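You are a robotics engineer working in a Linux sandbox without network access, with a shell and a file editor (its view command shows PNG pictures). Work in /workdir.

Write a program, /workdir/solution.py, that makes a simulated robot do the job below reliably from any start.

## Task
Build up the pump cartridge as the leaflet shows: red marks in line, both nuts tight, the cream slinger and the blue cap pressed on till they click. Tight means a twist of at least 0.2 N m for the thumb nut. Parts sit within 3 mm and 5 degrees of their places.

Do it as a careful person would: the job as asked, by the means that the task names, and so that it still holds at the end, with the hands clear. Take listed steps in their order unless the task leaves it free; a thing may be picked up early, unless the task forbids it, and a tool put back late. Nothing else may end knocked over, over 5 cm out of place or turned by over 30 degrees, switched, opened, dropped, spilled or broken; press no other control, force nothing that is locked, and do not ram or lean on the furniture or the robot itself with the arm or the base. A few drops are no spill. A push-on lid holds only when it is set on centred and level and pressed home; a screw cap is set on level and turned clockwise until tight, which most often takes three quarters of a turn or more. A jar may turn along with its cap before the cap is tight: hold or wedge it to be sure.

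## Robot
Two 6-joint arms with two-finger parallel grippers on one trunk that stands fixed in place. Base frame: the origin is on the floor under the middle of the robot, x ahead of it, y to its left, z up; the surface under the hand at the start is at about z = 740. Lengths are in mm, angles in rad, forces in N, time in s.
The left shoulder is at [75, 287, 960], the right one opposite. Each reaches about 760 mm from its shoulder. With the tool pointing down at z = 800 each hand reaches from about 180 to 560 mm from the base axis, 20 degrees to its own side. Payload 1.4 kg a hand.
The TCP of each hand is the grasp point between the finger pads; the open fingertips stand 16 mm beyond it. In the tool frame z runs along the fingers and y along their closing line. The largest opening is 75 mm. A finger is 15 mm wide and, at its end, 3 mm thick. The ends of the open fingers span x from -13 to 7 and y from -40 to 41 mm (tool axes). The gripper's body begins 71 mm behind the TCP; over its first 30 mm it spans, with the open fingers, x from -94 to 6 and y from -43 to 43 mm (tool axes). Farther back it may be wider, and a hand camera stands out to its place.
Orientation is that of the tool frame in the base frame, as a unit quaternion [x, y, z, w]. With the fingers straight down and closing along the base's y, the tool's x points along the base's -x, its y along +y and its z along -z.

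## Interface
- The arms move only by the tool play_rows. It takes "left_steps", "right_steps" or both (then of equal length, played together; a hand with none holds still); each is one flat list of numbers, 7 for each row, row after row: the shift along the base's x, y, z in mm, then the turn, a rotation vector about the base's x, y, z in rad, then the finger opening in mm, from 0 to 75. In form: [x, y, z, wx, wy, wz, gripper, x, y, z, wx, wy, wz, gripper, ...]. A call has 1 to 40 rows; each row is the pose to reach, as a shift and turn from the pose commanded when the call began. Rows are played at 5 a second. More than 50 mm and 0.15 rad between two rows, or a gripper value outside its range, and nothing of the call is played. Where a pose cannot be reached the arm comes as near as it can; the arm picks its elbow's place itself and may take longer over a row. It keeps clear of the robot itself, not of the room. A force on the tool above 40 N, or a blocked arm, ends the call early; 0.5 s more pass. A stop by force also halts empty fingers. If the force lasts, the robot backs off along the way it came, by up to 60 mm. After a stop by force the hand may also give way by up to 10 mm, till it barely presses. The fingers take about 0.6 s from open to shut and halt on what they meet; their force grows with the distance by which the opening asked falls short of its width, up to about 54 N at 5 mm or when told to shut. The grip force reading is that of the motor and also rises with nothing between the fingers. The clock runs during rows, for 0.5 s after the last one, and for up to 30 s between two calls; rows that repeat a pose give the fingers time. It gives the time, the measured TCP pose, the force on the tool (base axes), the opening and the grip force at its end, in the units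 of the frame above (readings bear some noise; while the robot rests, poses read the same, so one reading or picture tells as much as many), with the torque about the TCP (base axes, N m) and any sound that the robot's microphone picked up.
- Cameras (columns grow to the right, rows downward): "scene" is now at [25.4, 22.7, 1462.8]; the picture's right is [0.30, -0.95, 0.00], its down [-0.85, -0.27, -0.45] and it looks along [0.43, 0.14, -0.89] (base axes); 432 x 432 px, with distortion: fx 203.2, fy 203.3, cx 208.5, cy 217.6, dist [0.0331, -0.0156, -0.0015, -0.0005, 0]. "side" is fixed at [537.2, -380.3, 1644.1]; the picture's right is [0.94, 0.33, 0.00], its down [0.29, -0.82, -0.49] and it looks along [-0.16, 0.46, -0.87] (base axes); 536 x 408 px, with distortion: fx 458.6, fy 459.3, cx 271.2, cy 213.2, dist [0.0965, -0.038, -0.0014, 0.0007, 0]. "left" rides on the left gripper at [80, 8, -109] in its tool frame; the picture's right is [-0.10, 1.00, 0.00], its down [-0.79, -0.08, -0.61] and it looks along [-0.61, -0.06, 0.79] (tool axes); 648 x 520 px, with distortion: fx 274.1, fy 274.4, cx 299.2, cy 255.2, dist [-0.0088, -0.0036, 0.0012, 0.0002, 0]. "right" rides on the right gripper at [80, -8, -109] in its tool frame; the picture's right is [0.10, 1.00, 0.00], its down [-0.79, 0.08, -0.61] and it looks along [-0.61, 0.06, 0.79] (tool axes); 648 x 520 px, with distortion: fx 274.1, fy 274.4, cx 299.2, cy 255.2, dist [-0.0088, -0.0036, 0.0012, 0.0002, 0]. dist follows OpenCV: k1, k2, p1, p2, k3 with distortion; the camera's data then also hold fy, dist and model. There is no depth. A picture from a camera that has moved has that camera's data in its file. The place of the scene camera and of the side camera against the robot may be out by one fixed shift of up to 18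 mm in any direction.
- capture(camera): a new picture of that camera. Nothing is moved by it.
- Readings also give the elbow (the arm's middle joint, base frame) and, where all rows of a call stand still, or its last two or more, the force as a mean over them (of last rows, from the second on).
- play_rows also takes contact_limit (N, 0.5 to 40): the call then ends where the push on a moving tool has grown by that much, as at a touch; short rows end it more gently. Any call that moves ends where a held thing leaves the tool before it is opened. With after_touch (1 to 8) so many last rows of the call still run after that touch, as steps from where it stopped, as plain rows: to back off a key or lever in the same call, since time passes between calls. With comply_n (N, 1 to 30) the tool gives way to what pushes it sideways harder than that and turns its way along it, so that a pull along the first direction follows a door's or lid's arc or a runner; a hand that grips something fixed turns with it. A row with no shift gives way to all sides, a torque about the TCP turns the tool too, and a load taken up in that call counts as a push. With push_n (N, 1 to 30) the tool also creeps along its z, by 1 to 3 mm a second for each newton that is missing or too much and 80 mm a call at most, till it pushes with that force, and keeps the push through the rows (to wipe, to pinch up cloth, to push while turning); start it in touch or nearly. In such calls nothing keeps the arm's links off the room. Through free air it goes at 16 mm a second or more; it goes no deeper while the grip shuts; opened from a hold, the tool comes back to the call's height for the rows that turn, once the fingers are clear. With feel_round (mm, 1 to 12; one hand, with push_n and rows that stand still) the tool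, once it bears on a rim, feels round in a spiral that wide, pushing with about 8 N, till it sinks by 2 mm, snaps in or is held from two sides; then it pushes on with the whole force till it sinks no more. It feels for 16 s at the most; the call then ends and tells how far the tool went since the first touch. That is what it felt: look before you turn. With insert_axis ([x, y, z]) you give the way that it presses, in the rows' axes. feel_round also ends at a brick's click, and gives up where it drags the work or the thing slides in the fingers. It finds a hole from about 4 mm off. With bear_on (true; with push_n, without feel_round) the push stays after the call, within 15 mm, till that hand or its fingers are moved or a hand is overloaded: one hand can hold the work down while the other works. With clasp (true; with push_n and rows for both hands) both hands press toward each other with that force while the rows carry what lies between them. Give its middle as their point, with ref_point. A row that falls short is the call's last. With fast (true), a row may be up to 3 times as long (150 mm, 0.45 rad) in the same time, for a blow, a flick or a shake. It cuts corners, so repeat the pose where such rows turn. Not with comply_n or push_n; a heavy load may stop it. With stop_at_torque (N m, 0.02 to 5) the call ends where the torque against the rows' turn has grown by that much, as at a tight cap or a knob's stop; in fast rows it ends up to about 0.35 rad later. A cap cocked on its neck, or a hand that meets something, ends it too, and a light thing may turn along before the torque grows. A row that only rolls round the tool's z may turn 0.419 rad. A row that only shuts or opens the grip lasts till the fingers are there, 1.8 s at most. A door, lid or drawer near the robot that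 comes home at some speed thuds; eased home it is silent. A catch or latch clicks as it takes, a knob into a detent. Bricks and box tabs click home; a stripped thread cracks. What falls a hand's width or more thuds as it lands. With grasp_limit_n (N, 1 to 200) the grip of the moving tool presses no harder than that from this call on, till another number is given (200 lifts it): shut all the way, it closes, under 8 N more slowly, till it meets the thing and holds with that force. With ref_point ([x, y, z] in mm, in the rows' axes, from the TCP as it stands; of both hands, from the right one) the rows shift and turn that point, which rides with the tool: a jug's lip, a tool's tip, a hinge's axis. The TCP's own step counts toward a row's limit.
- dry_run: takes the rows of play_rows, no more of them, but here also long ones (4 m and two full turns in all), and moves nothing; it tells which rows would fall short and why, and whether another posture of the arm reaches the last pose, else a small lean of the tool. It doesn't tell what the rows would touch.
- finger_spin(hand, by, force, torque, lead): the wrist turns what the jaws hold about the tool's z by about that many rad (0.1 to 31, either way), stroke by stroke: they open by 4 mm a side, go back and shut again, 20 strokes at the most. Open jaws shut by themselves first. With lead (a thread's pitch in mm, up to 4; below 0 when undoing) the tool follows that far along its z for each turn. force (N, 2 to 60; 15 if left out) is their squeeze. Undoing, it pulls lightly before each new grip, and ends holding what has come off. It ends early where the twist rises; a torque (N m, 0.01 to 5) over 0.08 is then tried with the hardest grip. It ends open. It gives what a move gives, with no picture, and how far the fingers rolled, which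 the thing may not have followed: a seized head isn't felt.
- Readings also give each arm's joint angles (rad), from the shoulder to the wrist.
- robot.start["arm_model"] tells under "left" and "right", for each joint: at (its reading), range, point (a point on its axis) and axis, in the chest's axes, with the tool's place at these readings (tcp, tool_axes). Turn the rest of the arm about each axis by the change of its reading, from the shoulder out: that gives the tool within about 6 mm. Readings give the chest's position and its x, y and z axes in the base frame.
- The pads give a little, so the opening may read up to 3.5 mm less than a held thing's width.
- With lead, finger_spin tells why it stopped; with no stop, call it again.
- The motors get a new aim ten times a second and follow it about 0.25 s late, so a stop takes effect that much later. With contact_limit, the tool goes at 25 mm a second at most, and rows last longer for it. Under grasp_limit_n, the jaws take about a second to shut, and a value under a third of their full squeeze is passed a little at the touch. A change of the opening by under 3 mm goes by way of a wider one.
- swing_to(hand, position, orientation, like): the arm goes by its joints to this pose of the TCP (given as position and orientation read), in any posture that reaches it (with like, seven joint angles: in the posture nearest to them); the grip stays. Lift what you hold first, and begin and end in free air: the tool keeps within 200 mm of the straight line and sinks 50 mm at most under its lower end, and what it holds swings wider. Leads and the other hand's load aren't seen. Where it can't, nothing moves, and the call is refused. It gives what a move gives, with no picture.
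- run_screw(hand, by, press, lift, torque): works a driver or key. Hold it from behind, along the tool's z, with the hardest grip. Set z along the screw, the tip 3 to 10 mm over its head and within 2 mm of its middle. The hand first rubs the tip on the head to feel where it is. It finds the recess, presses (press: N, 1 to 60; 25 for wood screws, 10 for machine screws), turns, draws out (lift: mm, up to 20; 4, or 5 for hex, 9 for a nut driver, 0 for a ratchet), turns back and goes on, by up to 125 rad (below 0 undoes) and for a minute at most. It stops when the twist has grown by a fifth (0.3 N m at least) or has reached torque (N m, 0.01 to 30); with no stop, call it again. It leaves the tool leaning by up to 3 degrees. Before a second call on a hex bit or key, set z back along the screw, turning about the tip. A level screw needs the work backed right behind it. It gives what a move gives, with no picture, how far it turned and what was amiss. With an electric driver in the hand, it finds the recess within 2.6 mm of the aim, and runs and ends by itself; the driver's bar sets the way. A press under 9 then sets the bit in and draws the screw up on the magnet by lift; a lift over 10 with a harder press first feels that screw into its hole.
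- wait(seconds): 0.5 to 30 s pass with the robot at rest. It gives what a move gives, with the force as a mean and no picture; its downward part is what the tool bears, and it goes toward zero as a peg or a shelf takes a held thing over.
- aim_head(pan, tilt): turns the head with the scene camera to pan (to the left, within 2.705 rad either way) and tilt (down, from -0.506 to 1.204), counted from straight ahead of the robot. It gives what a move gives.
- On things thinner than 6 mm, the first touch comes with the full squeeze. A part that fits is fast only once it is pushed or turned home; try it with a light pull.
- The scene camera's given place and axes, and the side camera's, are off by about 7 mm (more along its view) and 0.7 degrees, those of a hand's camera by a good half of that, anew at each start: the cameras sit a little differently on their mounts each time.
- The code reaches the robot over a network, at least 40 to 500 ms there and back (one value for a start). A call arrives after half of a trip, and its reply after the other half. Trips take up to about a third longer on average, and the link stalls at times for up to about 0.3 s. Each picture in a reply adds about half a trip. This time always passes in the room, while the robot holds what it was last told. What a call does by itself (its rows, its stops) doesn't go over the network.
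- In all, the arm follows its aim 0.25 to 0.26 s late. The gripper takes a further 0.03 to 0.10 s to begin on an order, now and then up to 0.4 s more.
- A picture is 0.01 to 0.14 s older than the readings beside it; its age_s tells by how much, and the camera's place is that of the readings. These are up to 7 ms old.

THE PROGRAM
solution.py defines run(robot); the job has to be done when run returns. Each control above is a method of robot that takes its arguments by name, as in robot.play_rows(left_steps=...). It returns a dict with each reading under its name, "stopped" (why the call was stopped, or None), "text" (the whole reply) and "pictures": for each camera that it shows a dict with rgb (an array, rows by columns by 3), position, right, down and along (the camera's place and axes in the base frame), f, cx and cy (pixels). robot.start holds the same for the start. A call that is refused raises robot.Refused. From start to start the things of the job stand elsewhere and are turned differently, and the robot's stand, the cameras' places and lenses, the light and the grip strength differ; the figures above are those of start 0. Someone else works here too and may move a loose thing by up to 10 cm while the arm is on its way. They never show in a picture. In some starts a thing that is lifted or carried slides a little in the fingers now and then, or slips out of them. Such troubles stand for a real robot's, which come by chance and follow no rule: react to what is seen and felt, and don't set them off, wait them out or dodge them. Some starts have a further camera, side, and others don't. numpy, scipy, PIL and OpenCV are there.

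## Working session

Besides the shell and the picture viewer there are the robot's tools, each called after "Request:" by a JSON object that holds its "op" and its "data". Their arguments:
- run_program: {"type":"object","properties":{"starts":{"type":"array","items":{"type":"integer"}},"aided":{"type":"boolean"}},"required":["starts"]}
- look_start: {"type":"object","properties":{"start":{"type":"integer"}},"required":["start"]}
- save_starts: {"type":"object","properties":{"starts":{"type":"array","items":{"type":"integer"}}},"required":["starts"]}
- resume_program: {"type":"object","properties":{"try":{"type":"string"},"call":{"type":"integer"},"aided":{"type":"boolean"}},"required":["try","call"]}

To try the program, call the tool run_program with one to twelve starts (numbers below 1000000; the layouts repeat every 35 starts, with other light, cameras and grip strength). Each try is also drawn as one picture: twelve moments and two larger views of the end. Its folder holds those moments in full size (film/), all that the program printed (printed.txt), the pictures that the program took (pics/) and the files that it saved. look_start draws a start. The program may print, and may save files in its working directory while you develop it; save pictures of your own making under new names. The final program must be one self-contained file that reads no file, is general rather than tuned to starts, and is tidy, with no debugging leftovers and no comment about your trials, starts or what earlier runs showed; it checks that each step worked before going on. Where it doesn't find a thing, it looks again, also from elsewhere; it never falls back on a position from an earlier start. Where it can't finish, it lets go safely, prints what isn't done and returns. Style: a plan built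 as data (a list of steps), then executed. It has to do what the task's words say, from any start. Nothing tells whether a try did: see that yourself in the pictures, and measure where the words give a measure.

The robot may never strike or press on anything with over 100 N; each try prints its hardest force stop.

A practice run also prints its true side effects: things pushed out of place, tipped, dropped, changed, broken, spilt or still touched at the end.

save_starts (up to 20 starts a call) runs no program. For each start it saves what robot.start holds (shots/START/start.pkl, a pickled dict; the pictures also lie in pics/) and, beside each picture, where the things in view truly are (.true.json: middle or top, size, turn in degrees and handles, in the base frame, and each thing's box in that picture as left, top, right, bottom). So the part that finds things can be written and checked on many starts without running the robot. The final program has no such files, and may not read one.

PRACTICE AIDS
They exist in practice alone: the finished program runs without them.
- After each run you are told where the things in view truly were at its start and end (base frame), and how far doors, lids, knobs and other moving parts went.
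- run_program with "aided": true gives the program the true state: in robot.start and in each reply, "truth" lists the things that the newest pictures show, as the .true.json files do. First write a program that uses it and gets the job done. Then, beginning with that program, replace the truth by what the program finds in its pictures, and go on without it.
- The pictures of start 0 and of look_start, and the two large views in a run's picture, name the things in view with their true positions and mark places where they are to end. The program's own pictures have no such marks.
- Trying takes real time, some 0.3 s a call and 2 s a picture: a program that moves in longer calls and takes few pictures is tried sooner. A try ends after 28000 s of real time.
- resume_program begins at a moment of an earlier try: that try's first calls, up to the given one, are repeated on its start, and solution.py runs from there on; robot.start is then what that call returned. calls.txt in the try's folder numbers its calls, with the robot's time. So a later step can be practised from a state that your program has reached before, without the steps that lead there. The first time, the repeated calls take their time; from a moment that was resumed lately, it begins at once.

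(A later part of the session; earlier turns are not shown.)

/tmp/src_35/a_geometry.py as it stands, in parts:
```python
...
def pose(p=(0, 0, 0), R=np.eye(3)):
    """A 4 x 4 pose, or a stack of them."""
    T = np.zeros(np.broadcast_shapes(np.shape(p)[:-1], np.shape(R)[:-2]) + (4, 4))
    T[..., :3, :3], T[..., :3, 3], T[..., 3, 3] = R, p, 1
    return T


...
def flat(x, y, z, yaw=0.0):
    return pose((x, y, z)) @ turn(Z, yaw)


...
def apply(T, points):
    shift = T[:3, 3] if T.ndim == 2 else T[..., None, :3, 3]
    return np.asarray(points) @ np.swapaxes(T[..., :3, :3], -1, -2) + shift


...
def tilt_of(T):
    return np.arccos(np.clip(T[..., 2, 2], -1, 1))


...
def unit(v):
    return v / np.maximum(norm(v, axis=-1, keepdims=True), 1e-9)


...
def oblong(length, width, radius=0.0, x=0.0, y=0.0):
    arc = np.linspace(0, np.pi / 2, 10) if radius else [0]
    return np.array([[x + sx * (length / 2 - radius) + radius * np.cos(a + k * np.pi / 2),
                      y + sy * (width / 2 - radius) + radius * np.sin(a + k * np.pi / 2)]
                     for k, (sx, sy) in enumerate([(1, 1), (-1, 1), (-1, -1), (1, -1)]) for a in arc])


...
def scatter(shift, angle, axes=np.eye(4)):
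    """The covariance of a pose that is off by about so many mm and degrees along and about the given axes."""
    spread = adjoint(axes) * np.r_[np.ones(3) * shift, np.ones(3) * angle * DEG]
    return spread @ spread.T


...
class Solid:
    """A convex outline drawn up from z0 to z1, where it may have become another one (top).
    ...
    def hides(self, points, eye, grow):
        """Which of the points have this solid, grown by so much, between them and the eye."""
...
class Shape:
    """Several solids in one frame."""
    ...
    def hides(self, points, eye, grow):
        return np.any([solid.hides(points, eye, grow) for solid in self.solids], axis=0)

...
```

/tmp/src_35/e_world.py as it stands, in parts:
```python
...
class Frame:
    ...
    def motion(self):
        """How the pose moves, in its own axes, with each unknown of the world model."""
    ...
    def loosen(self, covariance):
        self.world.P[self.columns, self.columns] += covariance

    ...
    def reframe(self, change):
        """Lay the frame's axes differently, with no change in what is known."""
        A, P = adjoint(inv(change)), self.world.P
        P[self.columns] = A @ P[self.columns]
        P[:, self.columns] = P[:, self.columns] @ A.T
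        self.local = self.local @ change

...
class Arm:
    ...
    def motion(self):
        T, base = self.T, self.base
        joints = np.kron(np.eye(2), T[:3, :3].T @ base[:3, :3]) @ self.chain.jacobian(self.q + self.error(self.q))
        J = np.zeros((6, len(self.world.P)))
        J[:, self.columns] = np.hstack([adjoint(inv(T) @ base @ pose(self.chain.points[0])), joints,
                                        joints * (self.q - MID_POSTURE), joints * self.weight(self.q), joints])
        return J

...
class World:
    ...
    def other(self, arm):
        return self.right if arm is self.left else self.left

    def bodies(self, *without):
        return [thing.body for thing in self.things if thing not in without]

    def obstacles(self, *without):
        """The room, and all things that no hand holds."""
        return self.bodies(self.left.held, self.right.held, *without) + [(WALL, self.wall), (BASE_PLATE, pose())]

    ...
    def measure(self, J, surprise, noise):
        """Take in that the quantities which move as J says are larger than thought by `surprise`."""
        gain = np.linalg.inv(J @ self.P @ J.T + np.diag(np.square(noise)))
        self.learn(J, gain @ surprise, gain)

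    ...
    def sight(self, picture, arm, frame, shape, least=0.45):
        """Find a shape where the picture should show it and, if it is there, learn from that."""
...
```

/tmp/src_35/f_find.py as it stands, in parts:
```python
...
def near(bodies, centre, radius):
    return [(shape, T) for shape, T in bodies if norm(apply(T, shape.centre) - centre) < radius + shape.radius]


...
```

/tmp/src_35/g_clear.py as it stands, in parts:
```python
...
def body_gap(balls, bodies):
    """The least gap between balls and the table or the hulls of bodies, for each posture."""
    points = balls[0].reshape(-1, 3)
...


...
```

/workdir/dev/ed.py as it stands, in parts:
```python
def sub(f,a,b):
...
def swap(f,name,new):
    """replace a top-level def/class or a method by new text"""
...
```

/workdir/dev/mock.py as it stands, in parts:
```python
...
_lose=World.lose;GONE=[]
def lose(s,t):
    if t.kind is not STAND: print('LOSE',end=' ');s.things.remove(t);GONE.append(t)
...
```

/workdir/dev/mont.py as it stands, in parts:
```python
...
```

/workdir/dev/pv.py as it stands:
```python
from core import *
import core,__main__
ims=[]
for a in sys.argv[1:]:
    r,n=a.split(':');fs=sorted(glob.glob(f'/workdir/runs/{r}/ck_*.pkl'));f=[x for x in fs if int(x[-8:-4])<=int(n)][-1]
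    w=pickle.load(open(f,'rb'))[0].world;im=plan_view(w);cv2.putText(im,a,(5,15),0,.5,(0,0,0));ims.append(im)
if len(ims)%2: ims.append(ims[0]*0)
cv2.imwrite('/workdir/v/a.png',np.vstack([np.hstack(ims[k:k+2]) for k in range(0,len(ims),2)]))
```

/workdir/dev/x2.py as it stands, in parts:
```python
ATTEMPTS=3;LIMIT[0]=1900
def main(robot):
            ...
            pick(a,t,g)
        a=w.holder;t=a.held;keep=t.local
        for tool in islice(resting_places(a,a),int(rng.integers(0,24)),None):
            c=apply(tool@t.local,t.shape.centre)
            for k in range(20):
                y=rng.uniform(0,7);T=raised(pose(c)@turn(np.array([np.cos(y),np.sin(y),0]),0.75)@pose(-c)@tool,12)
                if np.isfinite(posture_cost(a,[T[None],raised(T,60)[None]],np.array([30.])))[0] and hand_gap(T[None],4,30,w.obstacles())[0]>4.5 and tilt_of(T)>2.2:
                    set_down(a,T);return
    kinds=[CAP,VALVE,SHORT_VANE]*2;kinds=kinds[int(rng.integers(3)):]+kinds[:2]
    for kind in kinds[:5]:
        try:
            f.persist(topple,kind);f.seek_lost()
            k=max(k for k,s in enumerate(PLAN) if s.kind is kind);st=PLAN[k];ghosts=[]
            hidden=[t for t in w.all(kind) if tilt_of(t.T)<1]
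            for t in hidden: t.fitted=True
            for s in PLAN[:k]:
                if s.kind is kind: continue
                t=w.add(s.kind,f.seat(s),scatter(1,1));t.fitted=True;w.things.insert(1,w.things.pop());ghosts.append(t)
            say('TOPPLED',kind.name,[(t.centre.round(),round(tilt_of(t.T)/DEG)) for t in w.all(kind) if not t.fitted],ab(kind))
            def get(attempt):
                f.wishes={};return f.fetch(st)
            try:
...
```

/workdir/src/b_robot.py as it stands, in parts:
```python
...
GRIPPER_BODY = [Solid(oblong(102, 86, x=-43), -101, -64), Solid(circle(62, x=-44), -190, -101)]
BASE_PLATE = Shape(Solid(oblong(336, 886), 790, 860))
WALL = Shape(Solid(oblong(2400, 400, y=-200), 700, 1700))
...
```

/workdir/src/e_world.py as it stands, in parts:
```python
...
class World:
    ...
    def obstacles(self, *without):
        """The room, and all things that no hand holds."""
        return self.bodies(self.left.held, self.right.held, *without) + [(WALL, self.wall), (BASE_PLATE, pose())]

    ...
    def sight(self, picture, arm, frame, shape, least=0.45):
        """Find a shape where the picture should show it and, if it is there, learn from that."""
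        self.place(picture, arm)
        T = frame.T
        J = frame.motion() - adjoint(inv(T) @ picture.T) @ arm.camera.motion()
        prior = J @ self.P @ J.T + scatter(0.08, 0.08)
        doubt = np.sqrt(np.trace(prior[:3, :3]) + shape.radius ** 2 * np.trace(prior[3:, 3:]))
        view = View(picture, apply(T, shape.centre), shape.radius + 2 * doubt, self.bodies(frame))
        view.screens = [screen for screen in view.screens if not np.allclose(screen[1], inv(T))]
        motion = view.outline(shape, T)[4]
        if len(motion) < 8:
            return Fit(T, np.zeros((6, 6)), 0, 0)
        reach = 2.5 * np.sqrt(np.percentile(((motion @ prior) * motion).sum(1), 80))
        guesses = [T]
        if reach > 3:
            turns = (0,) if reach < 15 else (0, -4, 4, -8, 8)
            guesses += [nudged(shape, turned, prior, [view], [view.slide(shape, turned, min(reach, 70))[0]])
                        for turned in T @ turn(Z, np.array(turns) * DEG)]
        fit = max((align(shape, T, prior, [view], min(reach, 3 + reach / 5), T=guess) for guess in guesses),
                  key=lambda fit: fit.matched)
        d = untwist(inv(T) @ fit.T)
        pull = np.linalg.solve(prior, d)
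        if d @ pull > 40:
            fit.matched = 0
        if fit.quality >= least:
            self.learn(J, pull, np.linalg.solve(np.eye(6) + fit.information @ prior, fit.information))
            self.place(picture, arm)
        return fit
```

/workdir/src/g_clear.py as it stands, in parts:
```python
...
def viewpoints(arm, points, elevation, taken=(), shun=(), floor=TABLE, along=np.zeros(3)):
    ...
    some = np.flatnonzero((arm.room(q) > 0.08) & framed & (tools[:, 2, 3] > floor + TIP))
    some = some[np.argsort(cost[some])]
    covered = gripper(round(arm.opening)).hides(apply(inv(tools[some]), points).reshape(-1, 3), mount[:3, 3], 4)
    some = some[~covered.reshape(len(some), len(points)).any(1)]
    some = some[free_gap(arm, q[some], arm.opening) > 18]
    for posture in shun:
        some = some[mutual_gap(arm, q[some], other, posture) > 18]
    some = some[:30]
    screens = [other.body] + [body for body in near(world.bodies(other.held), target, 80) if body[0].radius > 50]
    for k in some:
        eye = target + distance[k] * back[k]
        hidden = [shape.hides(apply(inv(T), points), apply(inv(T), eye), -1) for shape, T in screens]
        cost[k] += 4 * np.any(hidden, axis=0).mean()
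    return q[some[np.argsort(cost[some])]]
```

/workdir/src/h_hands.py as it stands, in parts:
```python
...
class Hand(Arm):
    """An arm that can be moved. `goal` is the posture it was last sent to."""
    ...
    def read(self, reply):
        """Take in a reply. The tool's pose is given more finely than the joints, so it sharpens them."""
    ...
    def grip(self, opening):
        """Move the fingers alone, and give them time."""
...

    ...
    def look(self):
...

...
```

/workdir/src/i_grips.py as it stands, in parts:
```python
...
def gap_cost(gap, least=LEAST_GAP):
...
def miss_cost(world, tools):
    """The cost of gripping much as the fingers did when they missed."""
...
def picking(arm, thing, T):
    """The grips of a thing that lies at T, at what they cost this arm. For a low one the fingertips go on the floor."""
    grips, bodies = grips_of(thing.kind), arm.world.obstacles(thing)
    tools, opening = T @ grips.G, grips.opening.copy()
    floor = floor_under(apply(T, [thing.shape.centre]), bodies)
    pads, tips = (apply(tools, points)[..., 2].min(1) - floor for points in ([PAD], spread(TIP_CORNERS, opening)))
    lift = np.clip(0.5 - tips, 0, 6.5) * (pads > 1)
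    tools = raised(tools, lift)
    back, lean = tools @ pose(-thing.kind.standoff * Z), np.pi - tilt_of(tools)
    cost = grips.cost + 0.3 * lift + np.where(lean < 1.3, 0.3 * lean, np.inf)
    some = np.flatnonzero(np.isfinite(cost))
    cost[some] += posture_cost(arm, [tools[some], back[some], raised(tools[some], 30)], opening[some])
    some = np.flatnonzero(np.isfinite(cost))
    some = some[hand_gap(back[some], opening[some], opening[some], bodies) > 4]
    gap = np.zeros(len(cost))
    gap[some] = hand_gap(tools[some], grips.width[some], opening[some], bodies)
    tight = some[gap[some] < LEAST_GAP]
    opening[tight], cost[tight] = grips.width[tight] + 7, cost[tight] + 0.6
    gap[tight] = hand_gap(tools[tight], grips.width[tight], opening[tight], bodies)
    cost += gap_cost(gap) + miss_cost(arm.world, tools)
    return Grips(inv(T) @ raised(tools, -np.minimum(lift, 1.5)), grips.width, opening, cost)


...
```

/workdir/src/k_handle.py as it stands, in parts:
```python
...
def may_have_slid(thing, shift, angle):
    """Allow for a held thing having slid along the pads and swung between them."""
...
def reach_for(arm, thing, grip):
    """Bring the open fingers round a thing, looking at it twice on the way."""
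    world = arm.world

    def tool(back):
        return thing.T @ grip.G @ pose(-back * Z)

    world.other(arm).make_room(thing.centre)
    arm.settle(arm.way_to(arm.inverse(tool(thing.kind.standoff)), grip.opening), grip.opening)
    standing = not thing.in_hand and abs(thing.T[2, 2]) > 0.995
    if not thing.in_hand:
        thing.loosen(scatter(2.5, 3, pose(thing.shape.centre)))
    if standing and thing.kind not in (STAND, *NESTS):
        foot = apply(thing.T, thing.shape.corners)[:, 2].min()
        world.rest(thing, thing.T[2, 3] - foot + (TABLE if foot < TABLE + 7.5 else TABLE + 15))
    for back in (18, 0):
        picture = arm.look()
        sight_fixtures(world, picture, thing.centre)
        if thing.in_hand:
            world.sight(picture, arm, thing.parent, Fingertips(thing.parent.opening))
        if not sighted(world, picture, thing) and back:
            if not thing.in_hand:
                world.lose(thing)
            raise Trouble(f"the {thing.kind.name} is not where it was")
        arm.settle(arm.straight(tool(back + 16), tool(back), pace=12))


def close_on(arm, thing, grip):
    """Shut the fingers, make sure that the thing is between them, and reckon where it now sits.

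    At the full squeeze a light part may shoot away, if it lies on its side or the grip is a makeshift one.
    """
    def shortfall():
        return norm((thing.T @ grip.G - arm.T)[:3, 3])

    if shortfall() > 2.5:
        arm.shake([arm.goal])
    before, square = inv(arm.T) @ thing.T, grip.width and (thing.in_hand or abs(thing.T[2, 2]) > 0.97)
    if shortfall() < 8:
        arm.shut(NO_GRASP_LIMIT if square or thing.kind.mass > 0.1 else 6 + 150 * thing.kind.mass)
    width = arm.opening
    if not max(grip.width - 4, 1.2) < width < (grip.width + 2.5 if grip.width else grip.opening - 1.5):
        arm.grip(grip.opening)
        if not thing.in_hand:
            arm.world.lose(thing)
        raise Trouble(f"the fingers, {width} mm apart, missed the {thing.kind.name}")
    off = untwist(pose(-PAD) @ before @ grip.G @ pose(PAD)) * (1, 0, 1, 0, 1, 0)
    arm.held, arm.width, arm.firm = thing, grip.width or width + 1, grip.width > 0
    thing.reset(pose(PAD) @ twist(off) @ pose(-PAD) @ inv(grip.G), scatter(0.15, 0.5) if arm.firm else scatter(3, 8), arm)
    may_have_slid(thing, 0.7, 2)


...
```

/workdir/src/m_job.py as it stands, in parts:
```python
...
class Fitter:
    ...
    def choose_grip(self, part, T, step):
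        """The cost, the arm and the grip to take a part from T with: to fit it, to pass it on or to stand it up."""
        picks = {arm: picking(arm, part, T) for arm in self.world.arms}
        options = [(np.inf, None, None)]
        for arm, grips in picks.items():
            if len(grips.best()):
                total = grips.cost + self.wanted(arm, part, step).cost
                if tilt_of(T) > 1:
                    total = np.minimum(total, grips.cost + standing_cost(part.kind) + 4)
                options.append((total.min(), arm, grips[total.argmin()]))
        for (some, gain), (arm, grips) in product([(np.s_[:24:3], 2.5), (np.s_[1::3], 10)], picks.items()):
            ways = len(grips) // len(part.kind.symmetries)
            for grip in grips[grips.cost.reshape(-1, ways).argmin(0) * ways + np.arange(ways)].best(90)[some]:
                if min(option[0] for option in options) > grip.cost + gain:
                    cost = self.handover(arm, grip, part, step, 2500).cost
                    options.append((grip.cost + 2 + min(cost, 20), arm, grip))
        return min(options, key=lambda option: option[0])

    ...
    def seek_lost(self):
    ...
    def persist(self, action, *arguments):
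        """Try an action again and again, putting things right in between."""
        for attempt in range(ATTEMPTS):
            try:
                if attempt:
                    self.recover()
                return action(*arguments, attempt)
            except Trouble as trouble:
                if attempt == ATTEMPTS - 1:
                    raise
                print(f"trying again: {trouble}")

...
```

```bash
cd /workdir/dev; python - <<'E'
from ed import *
swap('e','World.rest','''
    def rest(self, thing):
        """Take in that a thing stands or lies level on the table or on a tray, if it seems to."""
        T, corners = thing.T, thing.shape.corners
        up = unit(np.where(np.abs(T[2, :3]) < 0.1, 0, T[2, :3]))
        if up @ T[2, :3] > 0.995 and (np.count_nonzero(up) == 1 or thing.kind.alike == ROUND and up[2] == 0):
            floor = TABLE + 15 * (apply(T, corners)[:, 2].min() > TABLE + 7.5)
            J, lean = np.kron(np.eye(2), T[:3, :3]) @ thing.motion(), np.cross(T[:3, :3] @ up, Z)
            self.measure(J[2:5], np.r_[floor - (corners @ up).min() - T[2, 3], lean[:2]], (0.15, 0.001, 0.001))
''')
sub('e','shape.radius + 2 * doubt, self.bodies(frame))','shape.radius + 2 * doubt, [*self.bodies(frame), BASE_PLATE])')
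sub('e','[(WALL, self.wall), (BASE_PLATE, pose())]','[(WALL, self.wall), BASE_PLATE]')
sub('b','BASE_PLATE = Shape(Solid(oblong(336, 886), 790, 860))','BASE_PLATE = Shape(Solid(oblong(336, 886), 790, 860)), pose()')
swap('k','sighted','''
def sighted(world, picture, thing, if_hidden=False):
    """Learn from a picture where a thing is. Tells whether it is there."""
    if picture is None:
        return False
    least = 0.18 if thing.kind.colour is BROWN else 0.38 if thing.kind in PLATES else 0.28
    fit = world.sight(picture, picture.arm, thing, thing.shape, least)
    return fit.quality >= least or if_hidden and fit.seen < 20
''')
sub('k','''    standing = not thing.in_hand and abs(thing.T[2, 2]) > 0.995
    if not thing.in_hand:
        thing.loosen(scatter(2.5, 3, pose(thing.shape.centre)))
    if standing and thing.kind not in (STAND, *NESTS):
        foot = apply(thing.T, thing.shape.corners)[:, 2].min()
        world.rest(thing, thing.T[2, 3] - foot + (TABLE if foot < TABLE + 7.5 else TABLE + 15))
''','''    if not thing.in_hand:
        thing.loosen(scatter(2.5, 3, pose(thing.shape.centre)))
        if thing.kind not in (STAND, *NESTS) or abs(thing.T[2, 2]) < 0.5:
            world.rest(thing)
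''')
sub('k','if not sighted(world, picture, thing) and back:','if not sighted(world, picture, thing, if_hidden=True) and back:')
sub('k','''    may_have_slid(thing, 0.7, 2)
''','''    if thing.kind.reversible and grip.G[2, 2] > 0:
        thing.reframe(thing.kind.end_for_end)
    may_have_slid(thing, 0.7, 2)
''')
sub('i','''    cost += gap_cost(gap) + miss_cost(arm.world, tools)
''','''    eyes, centre = apply(back, [arm.chain.mount[:3, 3]])[:, 0], apply(T, thing.shape.centre)
    unseen = np.any([shape.hides(apply(inv(B), eyes), apply(inv(B), centre), -0.5) for shape, B in bodies], axis=0)
    cost += gap_cost(gap) + miss_cost(arm.world, tools) + 1.5 * unseen
''')
sub('g','near(world.bodies(other.held), target, 80)','near(world.obstacles(), target, 80)')
sub('m','grip.cost + 2 + min(cost, 20)','grip.cost + 2 + min(cost, 12)')
E
grep -n BASE_PLATE ../src/*.py core.py pv.py; sed -i 's/^def lose(s,t):/def lose(s,t):\n    if t.kind is not STAND and t.parent is None and t.kind not in PLATES: t.local=raised(t.local,-gap_below(t.shape,t.T,s.bodies(t)))/' mock.py
(timeout 500 python t68.py 1 90 32 15 > /tmp/m1.txt 2>&1 &) ; timeout 500 python t68.py 2 90 27 25 > /tmp/m2.txt 2>&1; sleep 15; cat /tmp/m1.txt /tmp/m2.txt | cut -c1-300 | grep "vane\|cap\|valve\|GAVE\|rror"
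```

```text
../src/b_robot.py:19:BASE_PLATE = Shape(Solid(oblong(336, 886), 790, 860)), pose()
../src/e_world.py:215:        return self.bodies(self.left.held, self.right.held, *without) + [(WALL, self.wall), BASE_PLATE]
../src/e_world.py:248:        view = View(picture, apply(T, shape.centre), shape.radius + 2 * doubt, [*self.bodies(frame), BASE_PLATE])
../src/g_clear.py:96:        body_gap((hand[0] + 50 * Z, hand[1] + 5), [(BASE_PLATE, flat(0, 0, 50))]),
AttributeError: 'tuple' object has no attribute 'hull'
AttributeError: 'tuple' object has no attribute 'hull'
```

```bash
cd /workdir/dev; sed -n 86,100p ../src/g_clear.py; python - <<'E'
from ed import *
sub('g','body_gap((hand[0] + 50 * Z, hand[1] + 5), [(BASE_PLATE, flat(0, 0, 50))])','body_gap((hand[0] + 50 * Z, hand[1] + 5), [(BASE_PLATE[0], flat(0, 0, 50))])')
E
(timeout 500 python t68.py 1 90 32 15 > /tmp/m1.txt 2>&1 &) ; timeout 500 python t68.py 2 90 27 25 > /tmp/m2.txt 2>&1; sleep 15; cat /tmp/m1.txt /tmp/m2.txt | cut -c1-300 | grep "vane\|cap\|valve\|GAVE\|rror"; cat t62.py | head -20; python t62.py | tail -30
```

```text
    return (distance.reshape(balls[0].shape[:-1]) - balls[1]).min(-1)


def arm_gap(arm, q, opening):
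    """How far the arm's links keep from the room, and its hand from the robot's trunk and its own arm."""
    links, sizes = link_balls(arm, q)
    tools = arm.chain.forward(q)
    hand = apply(tools, spread(HAND_CORNERS, opening)), HAND_CORNERS[:, 3]
    return np.minimum.reduce([
        body_gap((links[..., 1:, :], sizes[1:]), arm.world.obstacles()),
        body_gap((hand[0] + 50 * Z, hand[1] + 5), [(BASE_PLATE, flat(0, 0, 50))]),
        ball_gap(hand, (COLUMNS[:, :3], COLUMNS[:, 3] + 8)),
        ball_gap((links[..., 3:, :], sizes[3:]), (COLUMNS[:, :3], COLUMNS[:, 3])),
        ball_gap(hand, (links[..., :5, :], sizes[:5])),
        ball_gap((links, sizes), (COLUMNS[4:, :3], COLUMNS[4:, 3]))])
   long vane [321. 256.] 8.5 l13 pass_on r4 5
   short vane [ 351. -325.] 16.2 r13 set_down LOSE l13 set_down l4 11
   blue cap [256.  30.] 14.2 l14 set_down LOSE l14 set_down l14 16
   red valve [ 256. -108.] 6.0 r14 7
   long vane [303. 194.] 9.8 l13 set_down l4 9
   short vane [417. 369.] 8.6 l13 set_down l4 7
   long vane [582. 280.] 10.0 l13 pass_on r4 4
   short vane [ 266. -114.] 16.2 l13 set_down LOSE l13 set_down l4 11
   blue cap [ 444. -325.] 5.9 r6 pass_on l14 5
   red valve [ 544. -292.] 6.6 r14 set_down l14 13
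   long vane [ 289. -328.] 6.0 r13 pass_on l4 2
   short vane [274. 275.] 16.2 l13 set_down LOSE l13 set_down l4 11
   blue cap [410. 106.] 4.0 r14 5
   red valve [ 616. -151.] 5.1 r6 pass_on l14 13
from core import *
for L in range(35):
    w=layout(L);out=[]
    for t in w.things:
        r=min(reach_of(a,t.centre) for a in w.arms)
        if r>672 and t.kind not in FIXTURES: out.append(f'{t.kind.name} {r:.0f} {t.centre.round()} t{tilt_of(t.T)/DEG:.0f}')
    if out: print(L,'; '.join(out))
3 short vane 689 [685. -11. 748.] t0
4 middle plate 723 [726. 581. 755.] t12
6 red valve 715 [ 755. -132.  750.] t0
7 red valve 674 [679. -35. 750.] t0
14 thumb nut 682 [ 722. -136.  749.] t0; blue cap 689 [ 741. -194.  752.] t0; short vane 689 [716. -90. 748.] t0
15 tall rotor 686 [566. 763. 766.] t0; thumb nut 703 [706.  23. 749.] t0; slinger 695 [706. -46. 746.] t0
16 thin stator ring 679 [625. 676. 757.] t10
23 short rotor 721 [713. 606. 762.] t0; thumb nut 687 [ 723. -123.  749.] t0; slinger 698 [702. -25. 746.] t0
31 middle plate 687 [659. 637. 745.] t0; blue cap 703 [702. -15. 752.] t0
```

```bash
cd /workdir/dev; python - <<'E'
s=open('x2.py').read()
s=s.replace("kinds=[CAP,VALVE,SHORT_VANE]*2;kinds=kinds[int(rng.integers(3)):]+kinds[:2]","""far=int(os.getcwd().split('start')[-1])%35==6
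    kinds=[VALVE] if far else [SHORT_VANE,[PIN,LONG_VANE,NUT,CAP][int(rng.integers(4))],SHORT_VANE]
    if far:
        _shut=Hand.shut
        def shut(s,*a):
            p=s.look();say('before',p.n,s.T[:3,3],lean(s.T),s.T[:3,1],s.q,s.force,ab(VALVE));_shut(s,*a);p=s.look();say('after',p.n,s.opening,ab(VALVE))
        Hand.shut=shut""")
s=s.replace("f.persist(topple,kind);f.seek_lost()","far or f.persist(topple,kind);f.seek_lost()").replace("if tilt_of(t.T)<1]","if tilt_of(t.T)<1 and not far]").replace("LIMIT[0]=1900","LIMIT[0]=1000")
open('x2.py','w').write(s)
E
```

```text
(no output)
```

Request:
{"op": "run_program", "data": {"starts": [251,286,321,328,337,323,332], "aided": true}}

```text
start 251: the program ran to its end; ended at 492 s after 160 calls; force stops 0; side effects: none; picture: runs/037_start251/film.png
truly, at the start (base frame, mm): cartridge stand middle [496.0, 224.0, 794.0], turned -7.0 degrees; thick stator ring middle [392.0, 455.0, 766.0], turned -87.0 degrees; middle plate middle [399.0, 560.0, 760.0], turned 177.0 degrees; thin stator ring middle [338.0, 314.0, 748.0], turned -138.0 degrees; end cover middle [593.0, 399.0, 760.0], turned -145.0 degrees; tall rotor middle [472.0, 678.0, 764.0], turned 56.0 degrees; short rotor middle [582.0, 537.0, 777.0], turned -40.0 degrees; long vane middle [381.0, 10.0, 760.0], turned -90.0 degrees; short vane middle [542.0, 95.0, 748.0], turned -87.0 degrees; dowel pin middle [446.0, 10.0, 759.0], turned -90.0 degrees; clamp washer middle [446.0, -100.0, 764.0], turned -90.0 degrees; long vane middle [381.0, -45.0, 760.0], turned -90.0 degrees; short vane middle [538.0, -283.0, 748.0], turned -23.0 degrees; dowel pin middle [446.0, -45.0, 759.0], turned -90.0 degrees; clamp washer middle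 [446.0, -155.0, 764.0], turned -90.0 degrees; bearing bush middle [489.0, -312.0, 748.0], turned 129.0 degrees
truly, at the end (base frame, mm): cartridge stand middle [496.0, 224.0, 794.0], turned -7.0 degrees; thick stator ring middle [392.0, 455.0, 766.0], turned -87.0 degrees; middle plate middle [399.0, 560.0, 760.0], turned 177.0 degrees; thin stator ring middle [338.0, 314.0, 748.0], turned -138.0 degrees; end cover middle [593.0, 399.0, 760.0], turned -145.0 degrees; tall rotor middle [472.0, 678.0, 764.0], turned 56.0 degrees; short rotor middle [582.0, 537.0, 777.0], turned -40.0 degrees; clamp washer middle [446.0, -100.0, 764.0], turned -90.0 degrees; bearing bush middle [489.0, -312.0, 748.0], turned 129.0 degrees; exhaust valve middle [785.0, -138.0, 747.0], turned 9.0 degrees; thumb nut middle [430.0, -232.0, 749.0], turned -105.0 degrees; thumb nut middle [368.0, -104.0, 764.0], turned -32.0 degrees; gas ballast cap middle [673.0, -141.0, 752.0], turned -163.0 degrees; oil slinger middle [320.0, -195.0, 746.0], turned 35.0 degrees; small parts board middle [486.0, -75.0, 751.0], turned -90.0 degrees; cartridge leaflet middle [821.0, 179.0, 873.0], turned -91.0 degrees

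start 286: the program ran to its end; ended at 419 s after 131 calls; force stops 0; side effects: none; picture: runs/037_start286/film.png
truly, at the start (base frame, mm): cartridge stand middle [496.0, 224.0, 794.0], turned -7.0 degrees; thick stator ring middle [392.0, 455.0, 766.0], turned -87.0 degrees; middle plate middle [399.0, 560.0, 760.0], turned 177.0 degrees; thin stator ring middle [338.0, 314.0, 748.0], turned -138.0 degrees; end cover middle [593.0, 399.0, 760.0], turned -145.0 degrees; tall rotor middle [472.0, 678.0, 764.0], turned 56.0 degrees; short rotor middle [582.0, 537.0, 777.0], turned -40.0 degrees; long vane middle [381.0, 10.0, 760.0], turned -90.0 degrees; short vane middle [542.0, 95.0, 748.0], turned -87.0 degrees; clamp washer middle [446.0, -100.0, 764.0], turned -90.0 degrees; long vane middle [381.0, -45.0, 760.0], turned -90.0 degrees; short vane middle [538.0, -283.0, 748.0], turned -23.0 degrees; dowel pin middle [446.0, -45.0, 759.0], turned -90.0 degrees; clamp washer middle [446.0, -155.0, 764.0], turned -90.0 degrees; bearing bush middle [489.0, -312.0, 748.0], turned 129.0 degrees; exhaust valve middle [756.0, -132.0, 750.0], turned 163.0 degrees
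truly, at the end (base frame, mm): cartridge stand middle [496.0, 224.0, 794.0], turned -7.0 degrees; thick stator ring middle [392.0, 455.0, 766.0], turned -87.0 degrees; middle plate middle [399.0, 560.0, 760.0], turned 177.0 degrees; thin stator ring middle [338.0, 314.0, 748.0], turned -138.0 degrees; end cover middle [606.0, 329.0, 746.0], turned -151.0 degrees; tall rotor middle [472.0, 678.0, 764.0], turned 56.0 degrees; short rotor middle [582.0, 537.0, 777.0], turned -40.0 degrees; long vane middle [381.0, 10.0, 760.0], turned -90.0 degrees; short vane middle [542.0, 95.0, 748.0], turned -87.0 degrees; dowel pin middle [446.0, 10.0, 759.0], turned -90.0 degrees; clamp washer middle [446.0, -100.0, 764.0], turned -90.0 degrees; long vane middle [381.0, -45.0, 760.0], turned -90.0 degrees; dowel pin middle [446.0, -45.0, 759.0], turned -90.0 degrees; clamp washer middle [446.0, -155.0, 764.0], turned -90.0 degrees; bearing bush middle [489.0, -312.0, 748.0], turned 129.0 degrees; exhaust valve middle [804.0, -154.0, 747.0], turned 164.0 degrees

start 321: the program ran to its end; ended at 337 s after 112 calls; force stops 0; side effects: none; picture: runs/037_start321/film.png
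truly, at the start (base frame, mm): cartridge stand middle [496.0, 224.0, 794.0], turned -7.0 degrees; thick stator ring middle [392.0, 455.0, 766.0], turned -87.0 degrees; middle plate middle [399.0, 560.0, 760.0], turned 177.0 degrees; thin stator ring middle [338.0, 314.0, 748.0], turned -138.0 degrees; end cover middle [593.0, 399.0, 760.0], turned -145.0 degrees; tall rotor middle [472.0, 678.0, 764.0], turned 56.0 degrees; short rotor middle [582.0, 537.0, 777.0], turned -40.0 degrees; long vane middle [381.0, 10.0, 760.0], turned -90.0 degrees; short vane middle [542.0, 95.0, 748.0], turned -87.0 degrees; dowel pin middle [446.0, 10.0, 759.0], turned -90.0 degrees; clamp washer middle [446.0, -100.0, 764.0], turned -90.0 degrees; long vane middle [381.0, -45.0, 760.0], turned -90.0 degrees; short vane middle [538.0, -283.0, 748.0], turned -23.0 degrees; dowel pin middle [446.0, -45.0, 759.0], turned -90.0 degrees; clamp washer middle [446.0, -155.0, 764.0], turned -90.0 degrees; bearing bush middle [489.0, -312.0, 748.0], turned 129.0 degrees
truly, at the end (base frame, mm): cartridge stand middle [496.0, 224.0, 794.0], turned -7.0 degrees; thick stator ring middle [392.0, 455.0, 766.0], turned -87.0 degrees; middle plate middle [399.0, 560.0, 760.0], turned 177.0 degrees; thin stator ring middle [338.0, 314.0, 748.0], turned -138.0 degrees; end cover middle [593.0, 399.0, 760.0], turned -145.0 degrees; tall rotor middle [472.0, 678.0, 764.0], turned 56.0 degrees; short rotor middle [582.0, 537.0, 777.0], turned -40.0 degrees; long vane middle [381.0, 10.0, 760.0], turned -90.0 degrees; short vane middle [542.0, 95.0, 748.0], turned -87.0 degrees; dowel pin middle [446.0, 10.0, 759.0], turned -90.0 degrees; clamp washer middle [446.0, -100.0, 764.0], turned -90.0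 degrees; long vane middle [381.0, -45.0, 760.0], turned -90.0 degrees; short vane middle [538.0, -283.0, 748.0], turned -23.0 degrees; dowel pin middle [446.0, -45.0, 759.0], turned -90.0 degrees; clamp washer middle [446.0, -155.0, 764.0], turned -90.0 degrees; bearing bush middle [489.0, -312.0, 748.0], turned 129.0 degrees

start 328: the program ran to its end; ended at 839 s after 308 calls; force stops 0; side effects: none; picture: runs/037_start328/film.png
truly, at the start (base frame, mm): cartridge stand middle [419.0, 188.0, 794.0], turned -179.0 degrees; thick stator ring middle [566.0, 560.0, 766.0], turned 22.0 degrees; middle plate middle [393.0, 517.0, 760.0], turned -148.0 degrees; thin stator ring middle [263.0, 590.0, 757.0], turned -90.0 degrees; end cover middle [340.0, 399.0, 761.0], turned 0.0 degrees; tall rotor middle [292.0, 228.0, 766.0], turned 38.0 degrees; short rotor middle [549.0, 375.0, 777.0], turned -106.0 degrees; long vane middle [331.0, -40.0, 760.0], turned -90.0 degrees; short vane middle [665.0, -174.0, 748.0], turned 52.0 degrees; dowel pin middle [396.0, -40.0, 759.0], turned -90.0 degrees; clamp washer middle [396.0, -150.0, 764.0], turned -90.0 degrees; long vane middle [331.0, -95.0, 760.0], turned -90.0 degrees; short vane middle [489.0, 96.0, 748.0], turned 65.0 degrees; dowel pin middle [396.0, -95.0, 759.0], turned -90.0 degrees; clamp washer middle [396.0, -205.0, 764.0], turned -90.0 degrees; bearing bush middle [263.0, -6.0, 748.0], turned 147.0 degrees
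truly, at the end (base frame, mm): cartridge stand middle [419.0, 188.0, 794.0], turned -179.0 degrees; thick stator ring middle [566.0, 560.0, 766.0], turned 22.0 degrees; middle plate middle [393.0, 517.0, 760.0], turned -148.0 degrees; thin stator ring middle [263.0, 590.0, 757.0], turned -91.0 degrees; end cover middle [340.0, 399.0, 761.0], turned 0.0 degrees; tall rotor middle [292.0, 228.0, 766.0], turned 38.0 degrees; short rotor middle [549.0, 375.0, 777.0], turned -106.0 degrees; long vane middle [383.0, 65.0, 751.0], turned -134.0 degrees; short vane middle [665.0, -174.0, 748.0], turned 52.0 degrees; dowel pin middle [396.0, -40.0, 759.0], turned -90.0 degrees; clamp washer middle [396.0, -150.0, 764.0], turned -90.0 degrees; long vane middle [331.0, -95.0, 760.0], turned -90.0 degrees; short vane middle [457.0, 419.0, 763.0], turned 105.0 degrees; dowel pin middle [396.0, -95.0, 759.0], turned -90.0 degrees; clamp washer middle [396.0, -205.0, 764.0], turned -90.0 degrees; bearing bush middle [263.0, -6.0, 748.0], turned 147.0 degrees

start 337: the program ran to its end; ended at 699 s after 243 calls; force stops 0; side effects: none; picture: runs/037_start337/film.png
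truly, at the start (base frame, mm): cartridge stand middle [392.0, 139.0, 794.0], turned 105.0 degrees; thick stator ring middle [416.0, 515.0, 766.0], turned 30.0 degrees; middle plate middle [670.0, 542.0, 753.0], turned -40.0 degrees; thin stator ring middle [587.0, 271.0, 763.0], turned -82.0 degrees; end cover middle [496.0, 342.0, 761.0], turned -99.0 degrees; tall rotor middle [302.0, 417.0, 766.0], turned 150.0 degrees; short rotor middle [550.0, 483.0, 777.0], turned 110.0 degrees; long vane middle [381.0, -90.0, 760.0], turned -90.0 degrees; short vane middle [608.0, -29.0, 748.0], turned 151.0 degrees; dowel pin middle [446.0, -90.0, 759.0], turned -90.0 degrees; clamp washer middle [446.0, -200.0, 764.0], turned -90.0 degrees; long vane middle [381.0, -145.0, 760.0], turned -90.0 degrees; short vane middle [319.0, -101.0, 748.0], turned -167.0 degrees; dowel pin middle [446.0, -145.0, 759.0], turned -90.0 degrees; clamp washer middle [446.0, -255.0, 764.0], turned -90.0 degrees; bearing bush middle [520.0, 71.0, 748.0], turned -10.0 degrees
truly, at the end (base frame, mm): cartridge stand middle [392.0, 139.0, 794.0], turned 105.0 degrees; thick stator ring middle [416.0, 515.0, 766.0], turned 30.0 degrees; middle plate middle [670.0, 542.0, 753.0], turned -39.0 degrees; thin stator ring middle [588.0, 271.0, 763.0], turned -82.0 degrees; end cover middle [496.0, 342.0, 761.0], turned -99.0 degrees; tall rotor middle [302.0, 417.0, 766.0], turned 150.0 degrees; short rotor middle [550.0, 483.0, 777.0], turned 110.0 degrees; long vane middle [408.0, 329.0, 766.0], turned -180.0 degrees; short vane middle [608.0, -29.0, 748.0], turned 151.0 degrees; dowel pin middle [446.0, -90.0, 759.0], turned -90.0 degrees; clamp washer middle [446.0, -200.0, 764.0], turned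 -90.0 degrees; long vane middle [381.0, -145.0, 760.0], turned -90.0 degrees; short vane middle [310.0, 567.0, 748.0], turned 45.0 degrees; dowel pin middle [446.0, -145.0, 759.0], turned -90.0 degrees; clamp washer middle [446.0, -255.0, 764.0], turned -90.0 degrees; bearing bush middle [520.0, 71.0, 748.0], turned -10.0 degrees

start 323: the program ran to its end; ended at 1014 s after 346 calls; force stops 0; side effects: none; picture: runs/037_start323/film.png
truly, at the start (base frame, mm): cartridge stand middle [478.0, 135.0, 794.0], turned -112.0 degrees; thick stator ring middle [362.0, 346.0, 766.0], turned 14.0 degrees; middle plate middle [352.0, 513.0, 760.0], turned 15.0 degrees; thin stator ring middle [253.0, 615.0, 757.0], turned 105.0 degrees; end cover middle [483.0, 358.0, 761.0], turned 4.0 degrees; tall rotor middle [274.0, 158.0, 766.0], turned -154.0 degrees; short rotor middle [204.0, 354.0, 769.0], turned 135.0 degrees; long vane middle [280.0, -37.0, 760.0], turned -86.0 degrees; short vane middle [354.0, -342.0, 748.0], turned -145.0 degrees; dowel pin middle [345.0, -32.0, 759.0], turned -86.0 degrees; clamp washer middle [352.0, -142.0, 764.0], turned -86.0 degrees; long vane middle [284.0, -91.0, 760.0], turned -86.0 degrees; short vane middle [254.0, -258.0, 748.0], turned 139.0 degrees; dowel pin middle [349.0, -87.0, 759.0], turned -86.0 degrees; clamp washer middle [356.0, -197.0, 764.0], turned -86.0 degrees; bearing bush middle [207.0, -152.0, 748.0], turned 83.0 degrees
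truly, at the end (base frame, mm): cartridge stand middle [478.0, 135.0, 794.0], turned -112.0 degrees; thick stator ring middle [362.0, 346.0, 766.0], turned 14.0 degrees; middle plate middle [352.0, 513.0, 760.0], turned 15.0 degrees; thin stator ring middle [252.0, 616.0, 757.0], turned 105.0 degrees; end cover middle [483.0, 358.0, 761.0], turned 4.0 degrees; tall rotor middle [274.0, 158.0, 766.0], turned -154.0 degrees; short rotor middle [204.0, 354.0, 769.0], turned 135.0 degrees; long vane middle [280.0, -37.0, 760.0], turned -86.0 degrees; short vane middle [354.0, -351.0, 742.0], turned -85.0 degrees; dowel pin middle [345.0, -32.0, 759.0], turned -86.0 degrees; clamp washer middle [352.0, -142.0, 764.0], turned -86.0 degrees; long vane middle [284.0, -91.0, 760.0], turned -86.0 degrees; short vane middle [303.0, 80.0, 748.0], turned 165.0 degrees; dowel pin middle [349.0, -87.0, 759.0], turned -86.0 degrees; clamp washer middle [356.0, -197.0, 764.0], turned -86.0 degrees; bearing bush middle [207.0, -152.0, 748.0], turned 83.0 degrees

start 332: the program ran to its end; ended at 938 s after 313 calls; force stops 0; side effects: none; picture: runs/037_start332/film.png
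truly, at the start (base frame, mm): cartridge stand middle [472.0, 263.0, 794.0], turned 8.0 degrees; thick stator ring middle [298.0, 222.0, 751.0], turned -94.0 degrees; middle plate middle [407.0, 651.0, 760.0], turned 106.0 degrees; thin stator ring middle [258.0, 586.0, 756.0], turned -83.0 degrees; end cover middle [529.0, 470.0, 761.0], turned -99.0 degrees; tall rotor middle [284.0, 483.0, 764.0], turned -3.0 degrees; short rotor middle [580.0, 612.0, 770.0], turned -35.0 degrees; long vane middle [331.0, 10.0, 760.0], turned -90.0 degrees; short vane middle [412.0, 137.0, 748.0], turned -27.0 degrees; dowel pin middle [396.0, 10.0, 759.0], turned -90.0 degrees; clamp washer middle [396.0, -100.0, 764.0], turned -90.0 degrees; long vane middle [331.0, -45.0, 760.0], turned -90.0 degrees; short vane middle [267.0, -203.0, 748.0], turned 175.0 degrees; dowel pin middle [396.0, -45.0, 759.0], turned -90.0 degrees; clamp washer middle [396.0, -155.0, 764.0], turned -90.0 degrees; bearing bush middle [261.0, -80.0, 748.0], turned -12.0 degrees
truly, at the end (base frame, mm): cartridge stand middle [472.0, 263.0, 794.0], turned 8.0 degrees; thick stator ring middle [298.0, 222.0, 751.0], turned -94.0 degrees; middle plate middle [407.0, 651.0, 760.0], turned 106.0 degrees; thin stator ring middle [258.0, 586.0, 756.0], turned -83.0 degrees; end cover middle [529.0, 470.0, 761.0], turned -99.0 degrees; tall rotor middle [284.0, 483.0, 764.0], turned -2.0 degrees; short rotor middle [580.0, 612.0, 770.0], turned -35.0 degrees; short vane middle [370.0, 271.0, 746.0], turned 141.0 degrees; dowel pin middle [396.0, 10.0, 759.0], turned -90.0 degrees; clamp washer middle [396.0, -100.0, 764.0], turned -90.0 degrees; long vane middle [331.0, -45.0, 760.0], turned -90.0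 degrees; short vane middle [407.0, 524.0, 763.0], turned -104.0 degrees; dowel pin middle [396.0, -45.0, 759.0], turned -90.0 degrees; clamp washer middle [396.0, -155.0, 764.0], turned -90.0 degrees; bearing bush middle [261.0, -80.0, 748.0], turned -12.0 degrees; exhaust valve middle [570.0, 104.0, 750.0], turned 129.0 degrees
```

```bash
cd /workdir/runs; for d in 037*; do echo "## $d"; grep -h "TOPPLED\|GOT\|GAVE\|PRINT\|!!\|pass_on\|Error\|end real\|before\|after\|improvised\|drag" $d/log.txt | grep -v "a,g=" | sed -E 's/array//g; s/\.0?([],])/\1/g; s/ +/ /g; s/trying again: //' | cut -c1-170; done
```

```text
## 037_start251
 63 TOPPLED red valve [(([ 756, -137, 750]), 0)] [([756, -132, 750], 163, 0)]
 63 improvised red valve 3.7 open 33 lean 59 at [ 3. 0. 18] across [-0.7 0.5 -0.6] [2.9s]
 69 before 69 [ 747.71 -141.79 765.5 ] 59 [-0.68 0.47 -0.56] [ 0.19 1.42 0.73 -0.01 1.22 -0.89] [ 1.8 0.3 -0.3] [([785, -130, 750], 10, 180)]
 71 after 71 0.0 [([785, -130, 750], 10, 180)]
 72 PRINT the fingers, 0.0 mm apart, missed the red valve
 87 improvised red valve [0.4s]
 95 drag red valve cost 4.54 at [-2. 1. -4] lean 58 shift [-45. -78. 0] [0.3s]
 113 before 113 [ 768.68 -165.7 759.57] 60 [-0.66 0.25 -0.71] [ 0.14 1.54 0.53 0.06 1.13 -1.18] [ 1.8 0.1 -0.1] [([781, -139, 747], -3, 90)]
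 115 after 115 0.0 [([781, -139, 747], -3, 90)]
 116 PRINT the fingers, 0.0 mm apart, missed the red valve
 137 before 137 [ 768.55 -156.27 757.44] 62 [ 0.49 -0.04 0.87] [ 0.1 1.55 0.67 -0.15 1.42 1.68] [ 0.6 -0.2 1.4] [([784, -138, 747], 2, 90)]
 139 after 139 0.2 [([785, -138, 747], 9, 90)]
 140 GAVE UP red valve Trouble('the fingers, 0.2 mm apart, missed the red valve')
 160 end real 599s cpu 158s
## 037_start286
 57 TOPPLED red valve [(([ 755, -133, 750]), 0)] [([756, -132, 750], 163, 0)]
 57 improvised red valve 3.8 open 41 lean 59 at [ 7. -2. 21] across [-0.7 0.5 -0.6] [2.3s]
 64 before 64 [ 752.83 -141.15 768.2 ] 59 [-0.69 0.46 -0.56] [ 0.18 1.45 0.65 0.04 1.21 -0.89] [-2.5 0.1 0.7] [([785, -133, 750], 11, 180)]
 66 after 66 0.0 [([785, -133, 750], 11, 180)]
 67 PRINT the fingers, 0.0 mm apart, missed the red valve
 82 improvised red valve inf open 13 lean 61 at [ 9. 15. -12] across [ 0.4 -0.4 0.8] [2.7s]
 90 drag red valve cost 4.54 at [-2. 1. -4] lean 58 shift [-45. -78. 0] [0.3s]
 108 before 108 [ 765.85 -154.2 761.07] 54 [ 0.56 -0.16 0.81] [0.2 1.48 0.67 0.07 1.81 1.88] [ 8.1 1.8 -3.1] [([786, -149, 747], -18, 90)]
 110 after 110 0.0 [([804, -154, 747], 164, 90)]
 111 PRINT the fingers, 0.0 mm apart, missed the red valve
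 125 improvised red valve [0.3s]
 129 drag TROUBLE the right arm cannot go straight there
 129 GAVE UP red valve Trouble('the right arm cannot go straight there')
 drag(arm, part, grip, shift)
 File "/workdir/src/k_handle.py", line 263, in drag
 131 end real 574s cpu 168s
## 037_start321
 57 TOPPLED red valve [(([ 757, -138, 750]), 0)] [([756, -132, 750], 163, 0)]
 57 improvised red valve 3.5 open 36 lean 57 at [ 5. -5. 16] across [-0.6 0.7 -0.4] [2.6s]
 64 before 64 [ 750.35 -147.18 764.14] 57 [-0.6 0.67 -0.43] [ 0.2 1.46 0.61 0.08 1.33 -0.64] [-0.2 -0.5 0.2] [([756, -132, 750], 163, 0)]
 66 after 66 0.1 [([758, -153, 747], -150, 90)]
 67 PRINT the fingers, 0.1 mm apart, missed the red valve
 89 before 89 [ 746.72 -153.67 763.2 ] 62 [-0.43 -0.23 -0.87] [ 0.12 1.39 0.92 -0.15 0.94 -1.77] [1.1 0.2 1. ] [([771, -145, 747], 30, 90)]
 91 after 91 0.2 [([771, -145, 747], 30, 90)]
 92 PRINT the fingers, 0.2 mm apart, missed the red valve
 110 GAVE UP red valve Trouble('the right arm cannot go straight there')
 112 end real 479s cpu 124s
## 037_start323
 124 !! play_rows None ["right hand out of reach, approached as far as the arm can: row 8 (row 8: the arm would meet the robot's body; short by 3.0 mm and 0.0 rad)"]
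 124 PRINT the right arm fell short
 135 PRINT the fingers, 0.1 mm apart, missed the short vane
 210 TOPPLED short vane [(([ 350, -351, 742]), 89), (([ 433, -397, 742]), 91)] [([354, -351, 742], -85, 90), ([434, -396, 742], -123, 90)]
 233 GOT short vane left 2.7 2 [([354, -351, 742], -85, 90), ([409, 41, 802], 75, 1)]
 264 TOPPLED blue cap [(([370, 199, 752]), 180)] [([371, 198, 752], -1, 180)]
 283 pass_on [0.9s]
 285 GOT blue cap left 12.9 69 []
 316 TOPPLED short vane [(([ 350, -351, 742]), 89), (([244, 504, 757]), 90)] [([245, 501, 757], 41, 90)]
 340 GOT short vane left 3.1 0 [([354, -351, 742], -85, 90), ([282, 78, 804], 135, 180)]
 346 end real 877s cpu 183s
## 037_start328
 89 TOPPLED short vane [(([431, 302, 742]), 90)] [([665, -174, 748], 52, 0), ([433, 300, 742], 90, 90)]
 111 GOT short vane left 2.7 1 [([665, -174, 748], 52, 0), ([451, 445, 820], -15, 1)]
 148 TOPPLED long vane [(([406, 42, 742]), 91)] [([408, 41, 742], -73, 90), ([331, -95, 760], -90, 0)]
 168 pass_on [0.6s]
 170 GOT long vane left 2.9 53 [([445, -13, 891], -169, 54), ([331, -95, 760], -90, 0)]
 208 TOPPLED short vane [(([386, 299, 742]), 91)] [([665, -174, 748], 52, 0), ([388, 297, 742], 50, 90)]
 261 PRINT the short vane is not where it was
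 302 GOT short vane left 2.7 0 [([665, -174, 748], 52, 0), ([457, 451, 817], -15, 0)]
 308 end real 740s cpu 137s
## 037_start332
 100 TOPPLED short vane [(([408, 521, 762]), 90)] [([412, 521, 761], -173, 90), ([267, -203, 748], 175, 0)]
 123 GOT short vane left 2.5 0 [([351, 111, 805], -150, 1), ([267, -203, 748], 175, 0)]
 158 TOPPLED long vane [(([371, 427, 757]), 90)] [([375, 426, 757], -94, 90), ([331, -45, 760], -90, 0)]
 207 pass_on [0.5s]
 209 GOT long vane left 2.6 60 [([350, 3, 894], -121, 60), ([331, -45, 760], -90, 0)]
 223 !! play_rows stopped in row 23 (left hand): the held thing left the tool; the commanded pose is now the measured one ['heard: thud', 'stopped in row 23 (left hand): 
 223 PRINT stopped in row 23 (left hand): the held thing left the tool; the commanded pose is now the measured one
 264 TOPPLED short vane [(([ 370, -375, 747]), 89)] [([370, 271, 746], 141, 90), ([374, -372, 746], 23, 90)]
 307 GOT short vane left 2.6 90 [([370, 271, 746], 141, 90), ([257, -6, 804], -118, 90)]
 313 end real 891s cpu 178s
## 037_start337
 83 TOPPLED short vane [(([405, 378, 757]), 89)] [([608, -29, 748], 151, 0), ([409, 376, 757], 134, 90)]
 106 GOT short vane left 3.0 0 [([608, -29, 748], 151, 0), ([331, 598, 804], -137, 0)]
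 142 TOPPLED long vane [(([300, 5, 747]), 91)] [([303, 4, 746], 64, 90), ([381, -145, 760], -90, 0)]
 154 pass_on TROUBLE the long vane is not where it was
 154 PRINT the long vane is not where it was
 160 pass_on TROUBLE the long vane is not where it was
 160 PRINT the long vane is not where it was
 173 pass_on [0.4s]
 175 GOT long vane left 2.9 56 [([384, -10, 982], 74, 55), ([381, -145, 760], -90, 0)]
 212 TOPPLED short vane [(([295, 67, 742]), 89)] [([608, -29, 748], 151, 0), ([299, 67, 742], -155, 90)]
 237 GOT short vane left 2.8 0 [([608, -29, 748], 151, 0), ([314, 13, 804], -31, 179)]
 243 end real 644s cpu 119s
```

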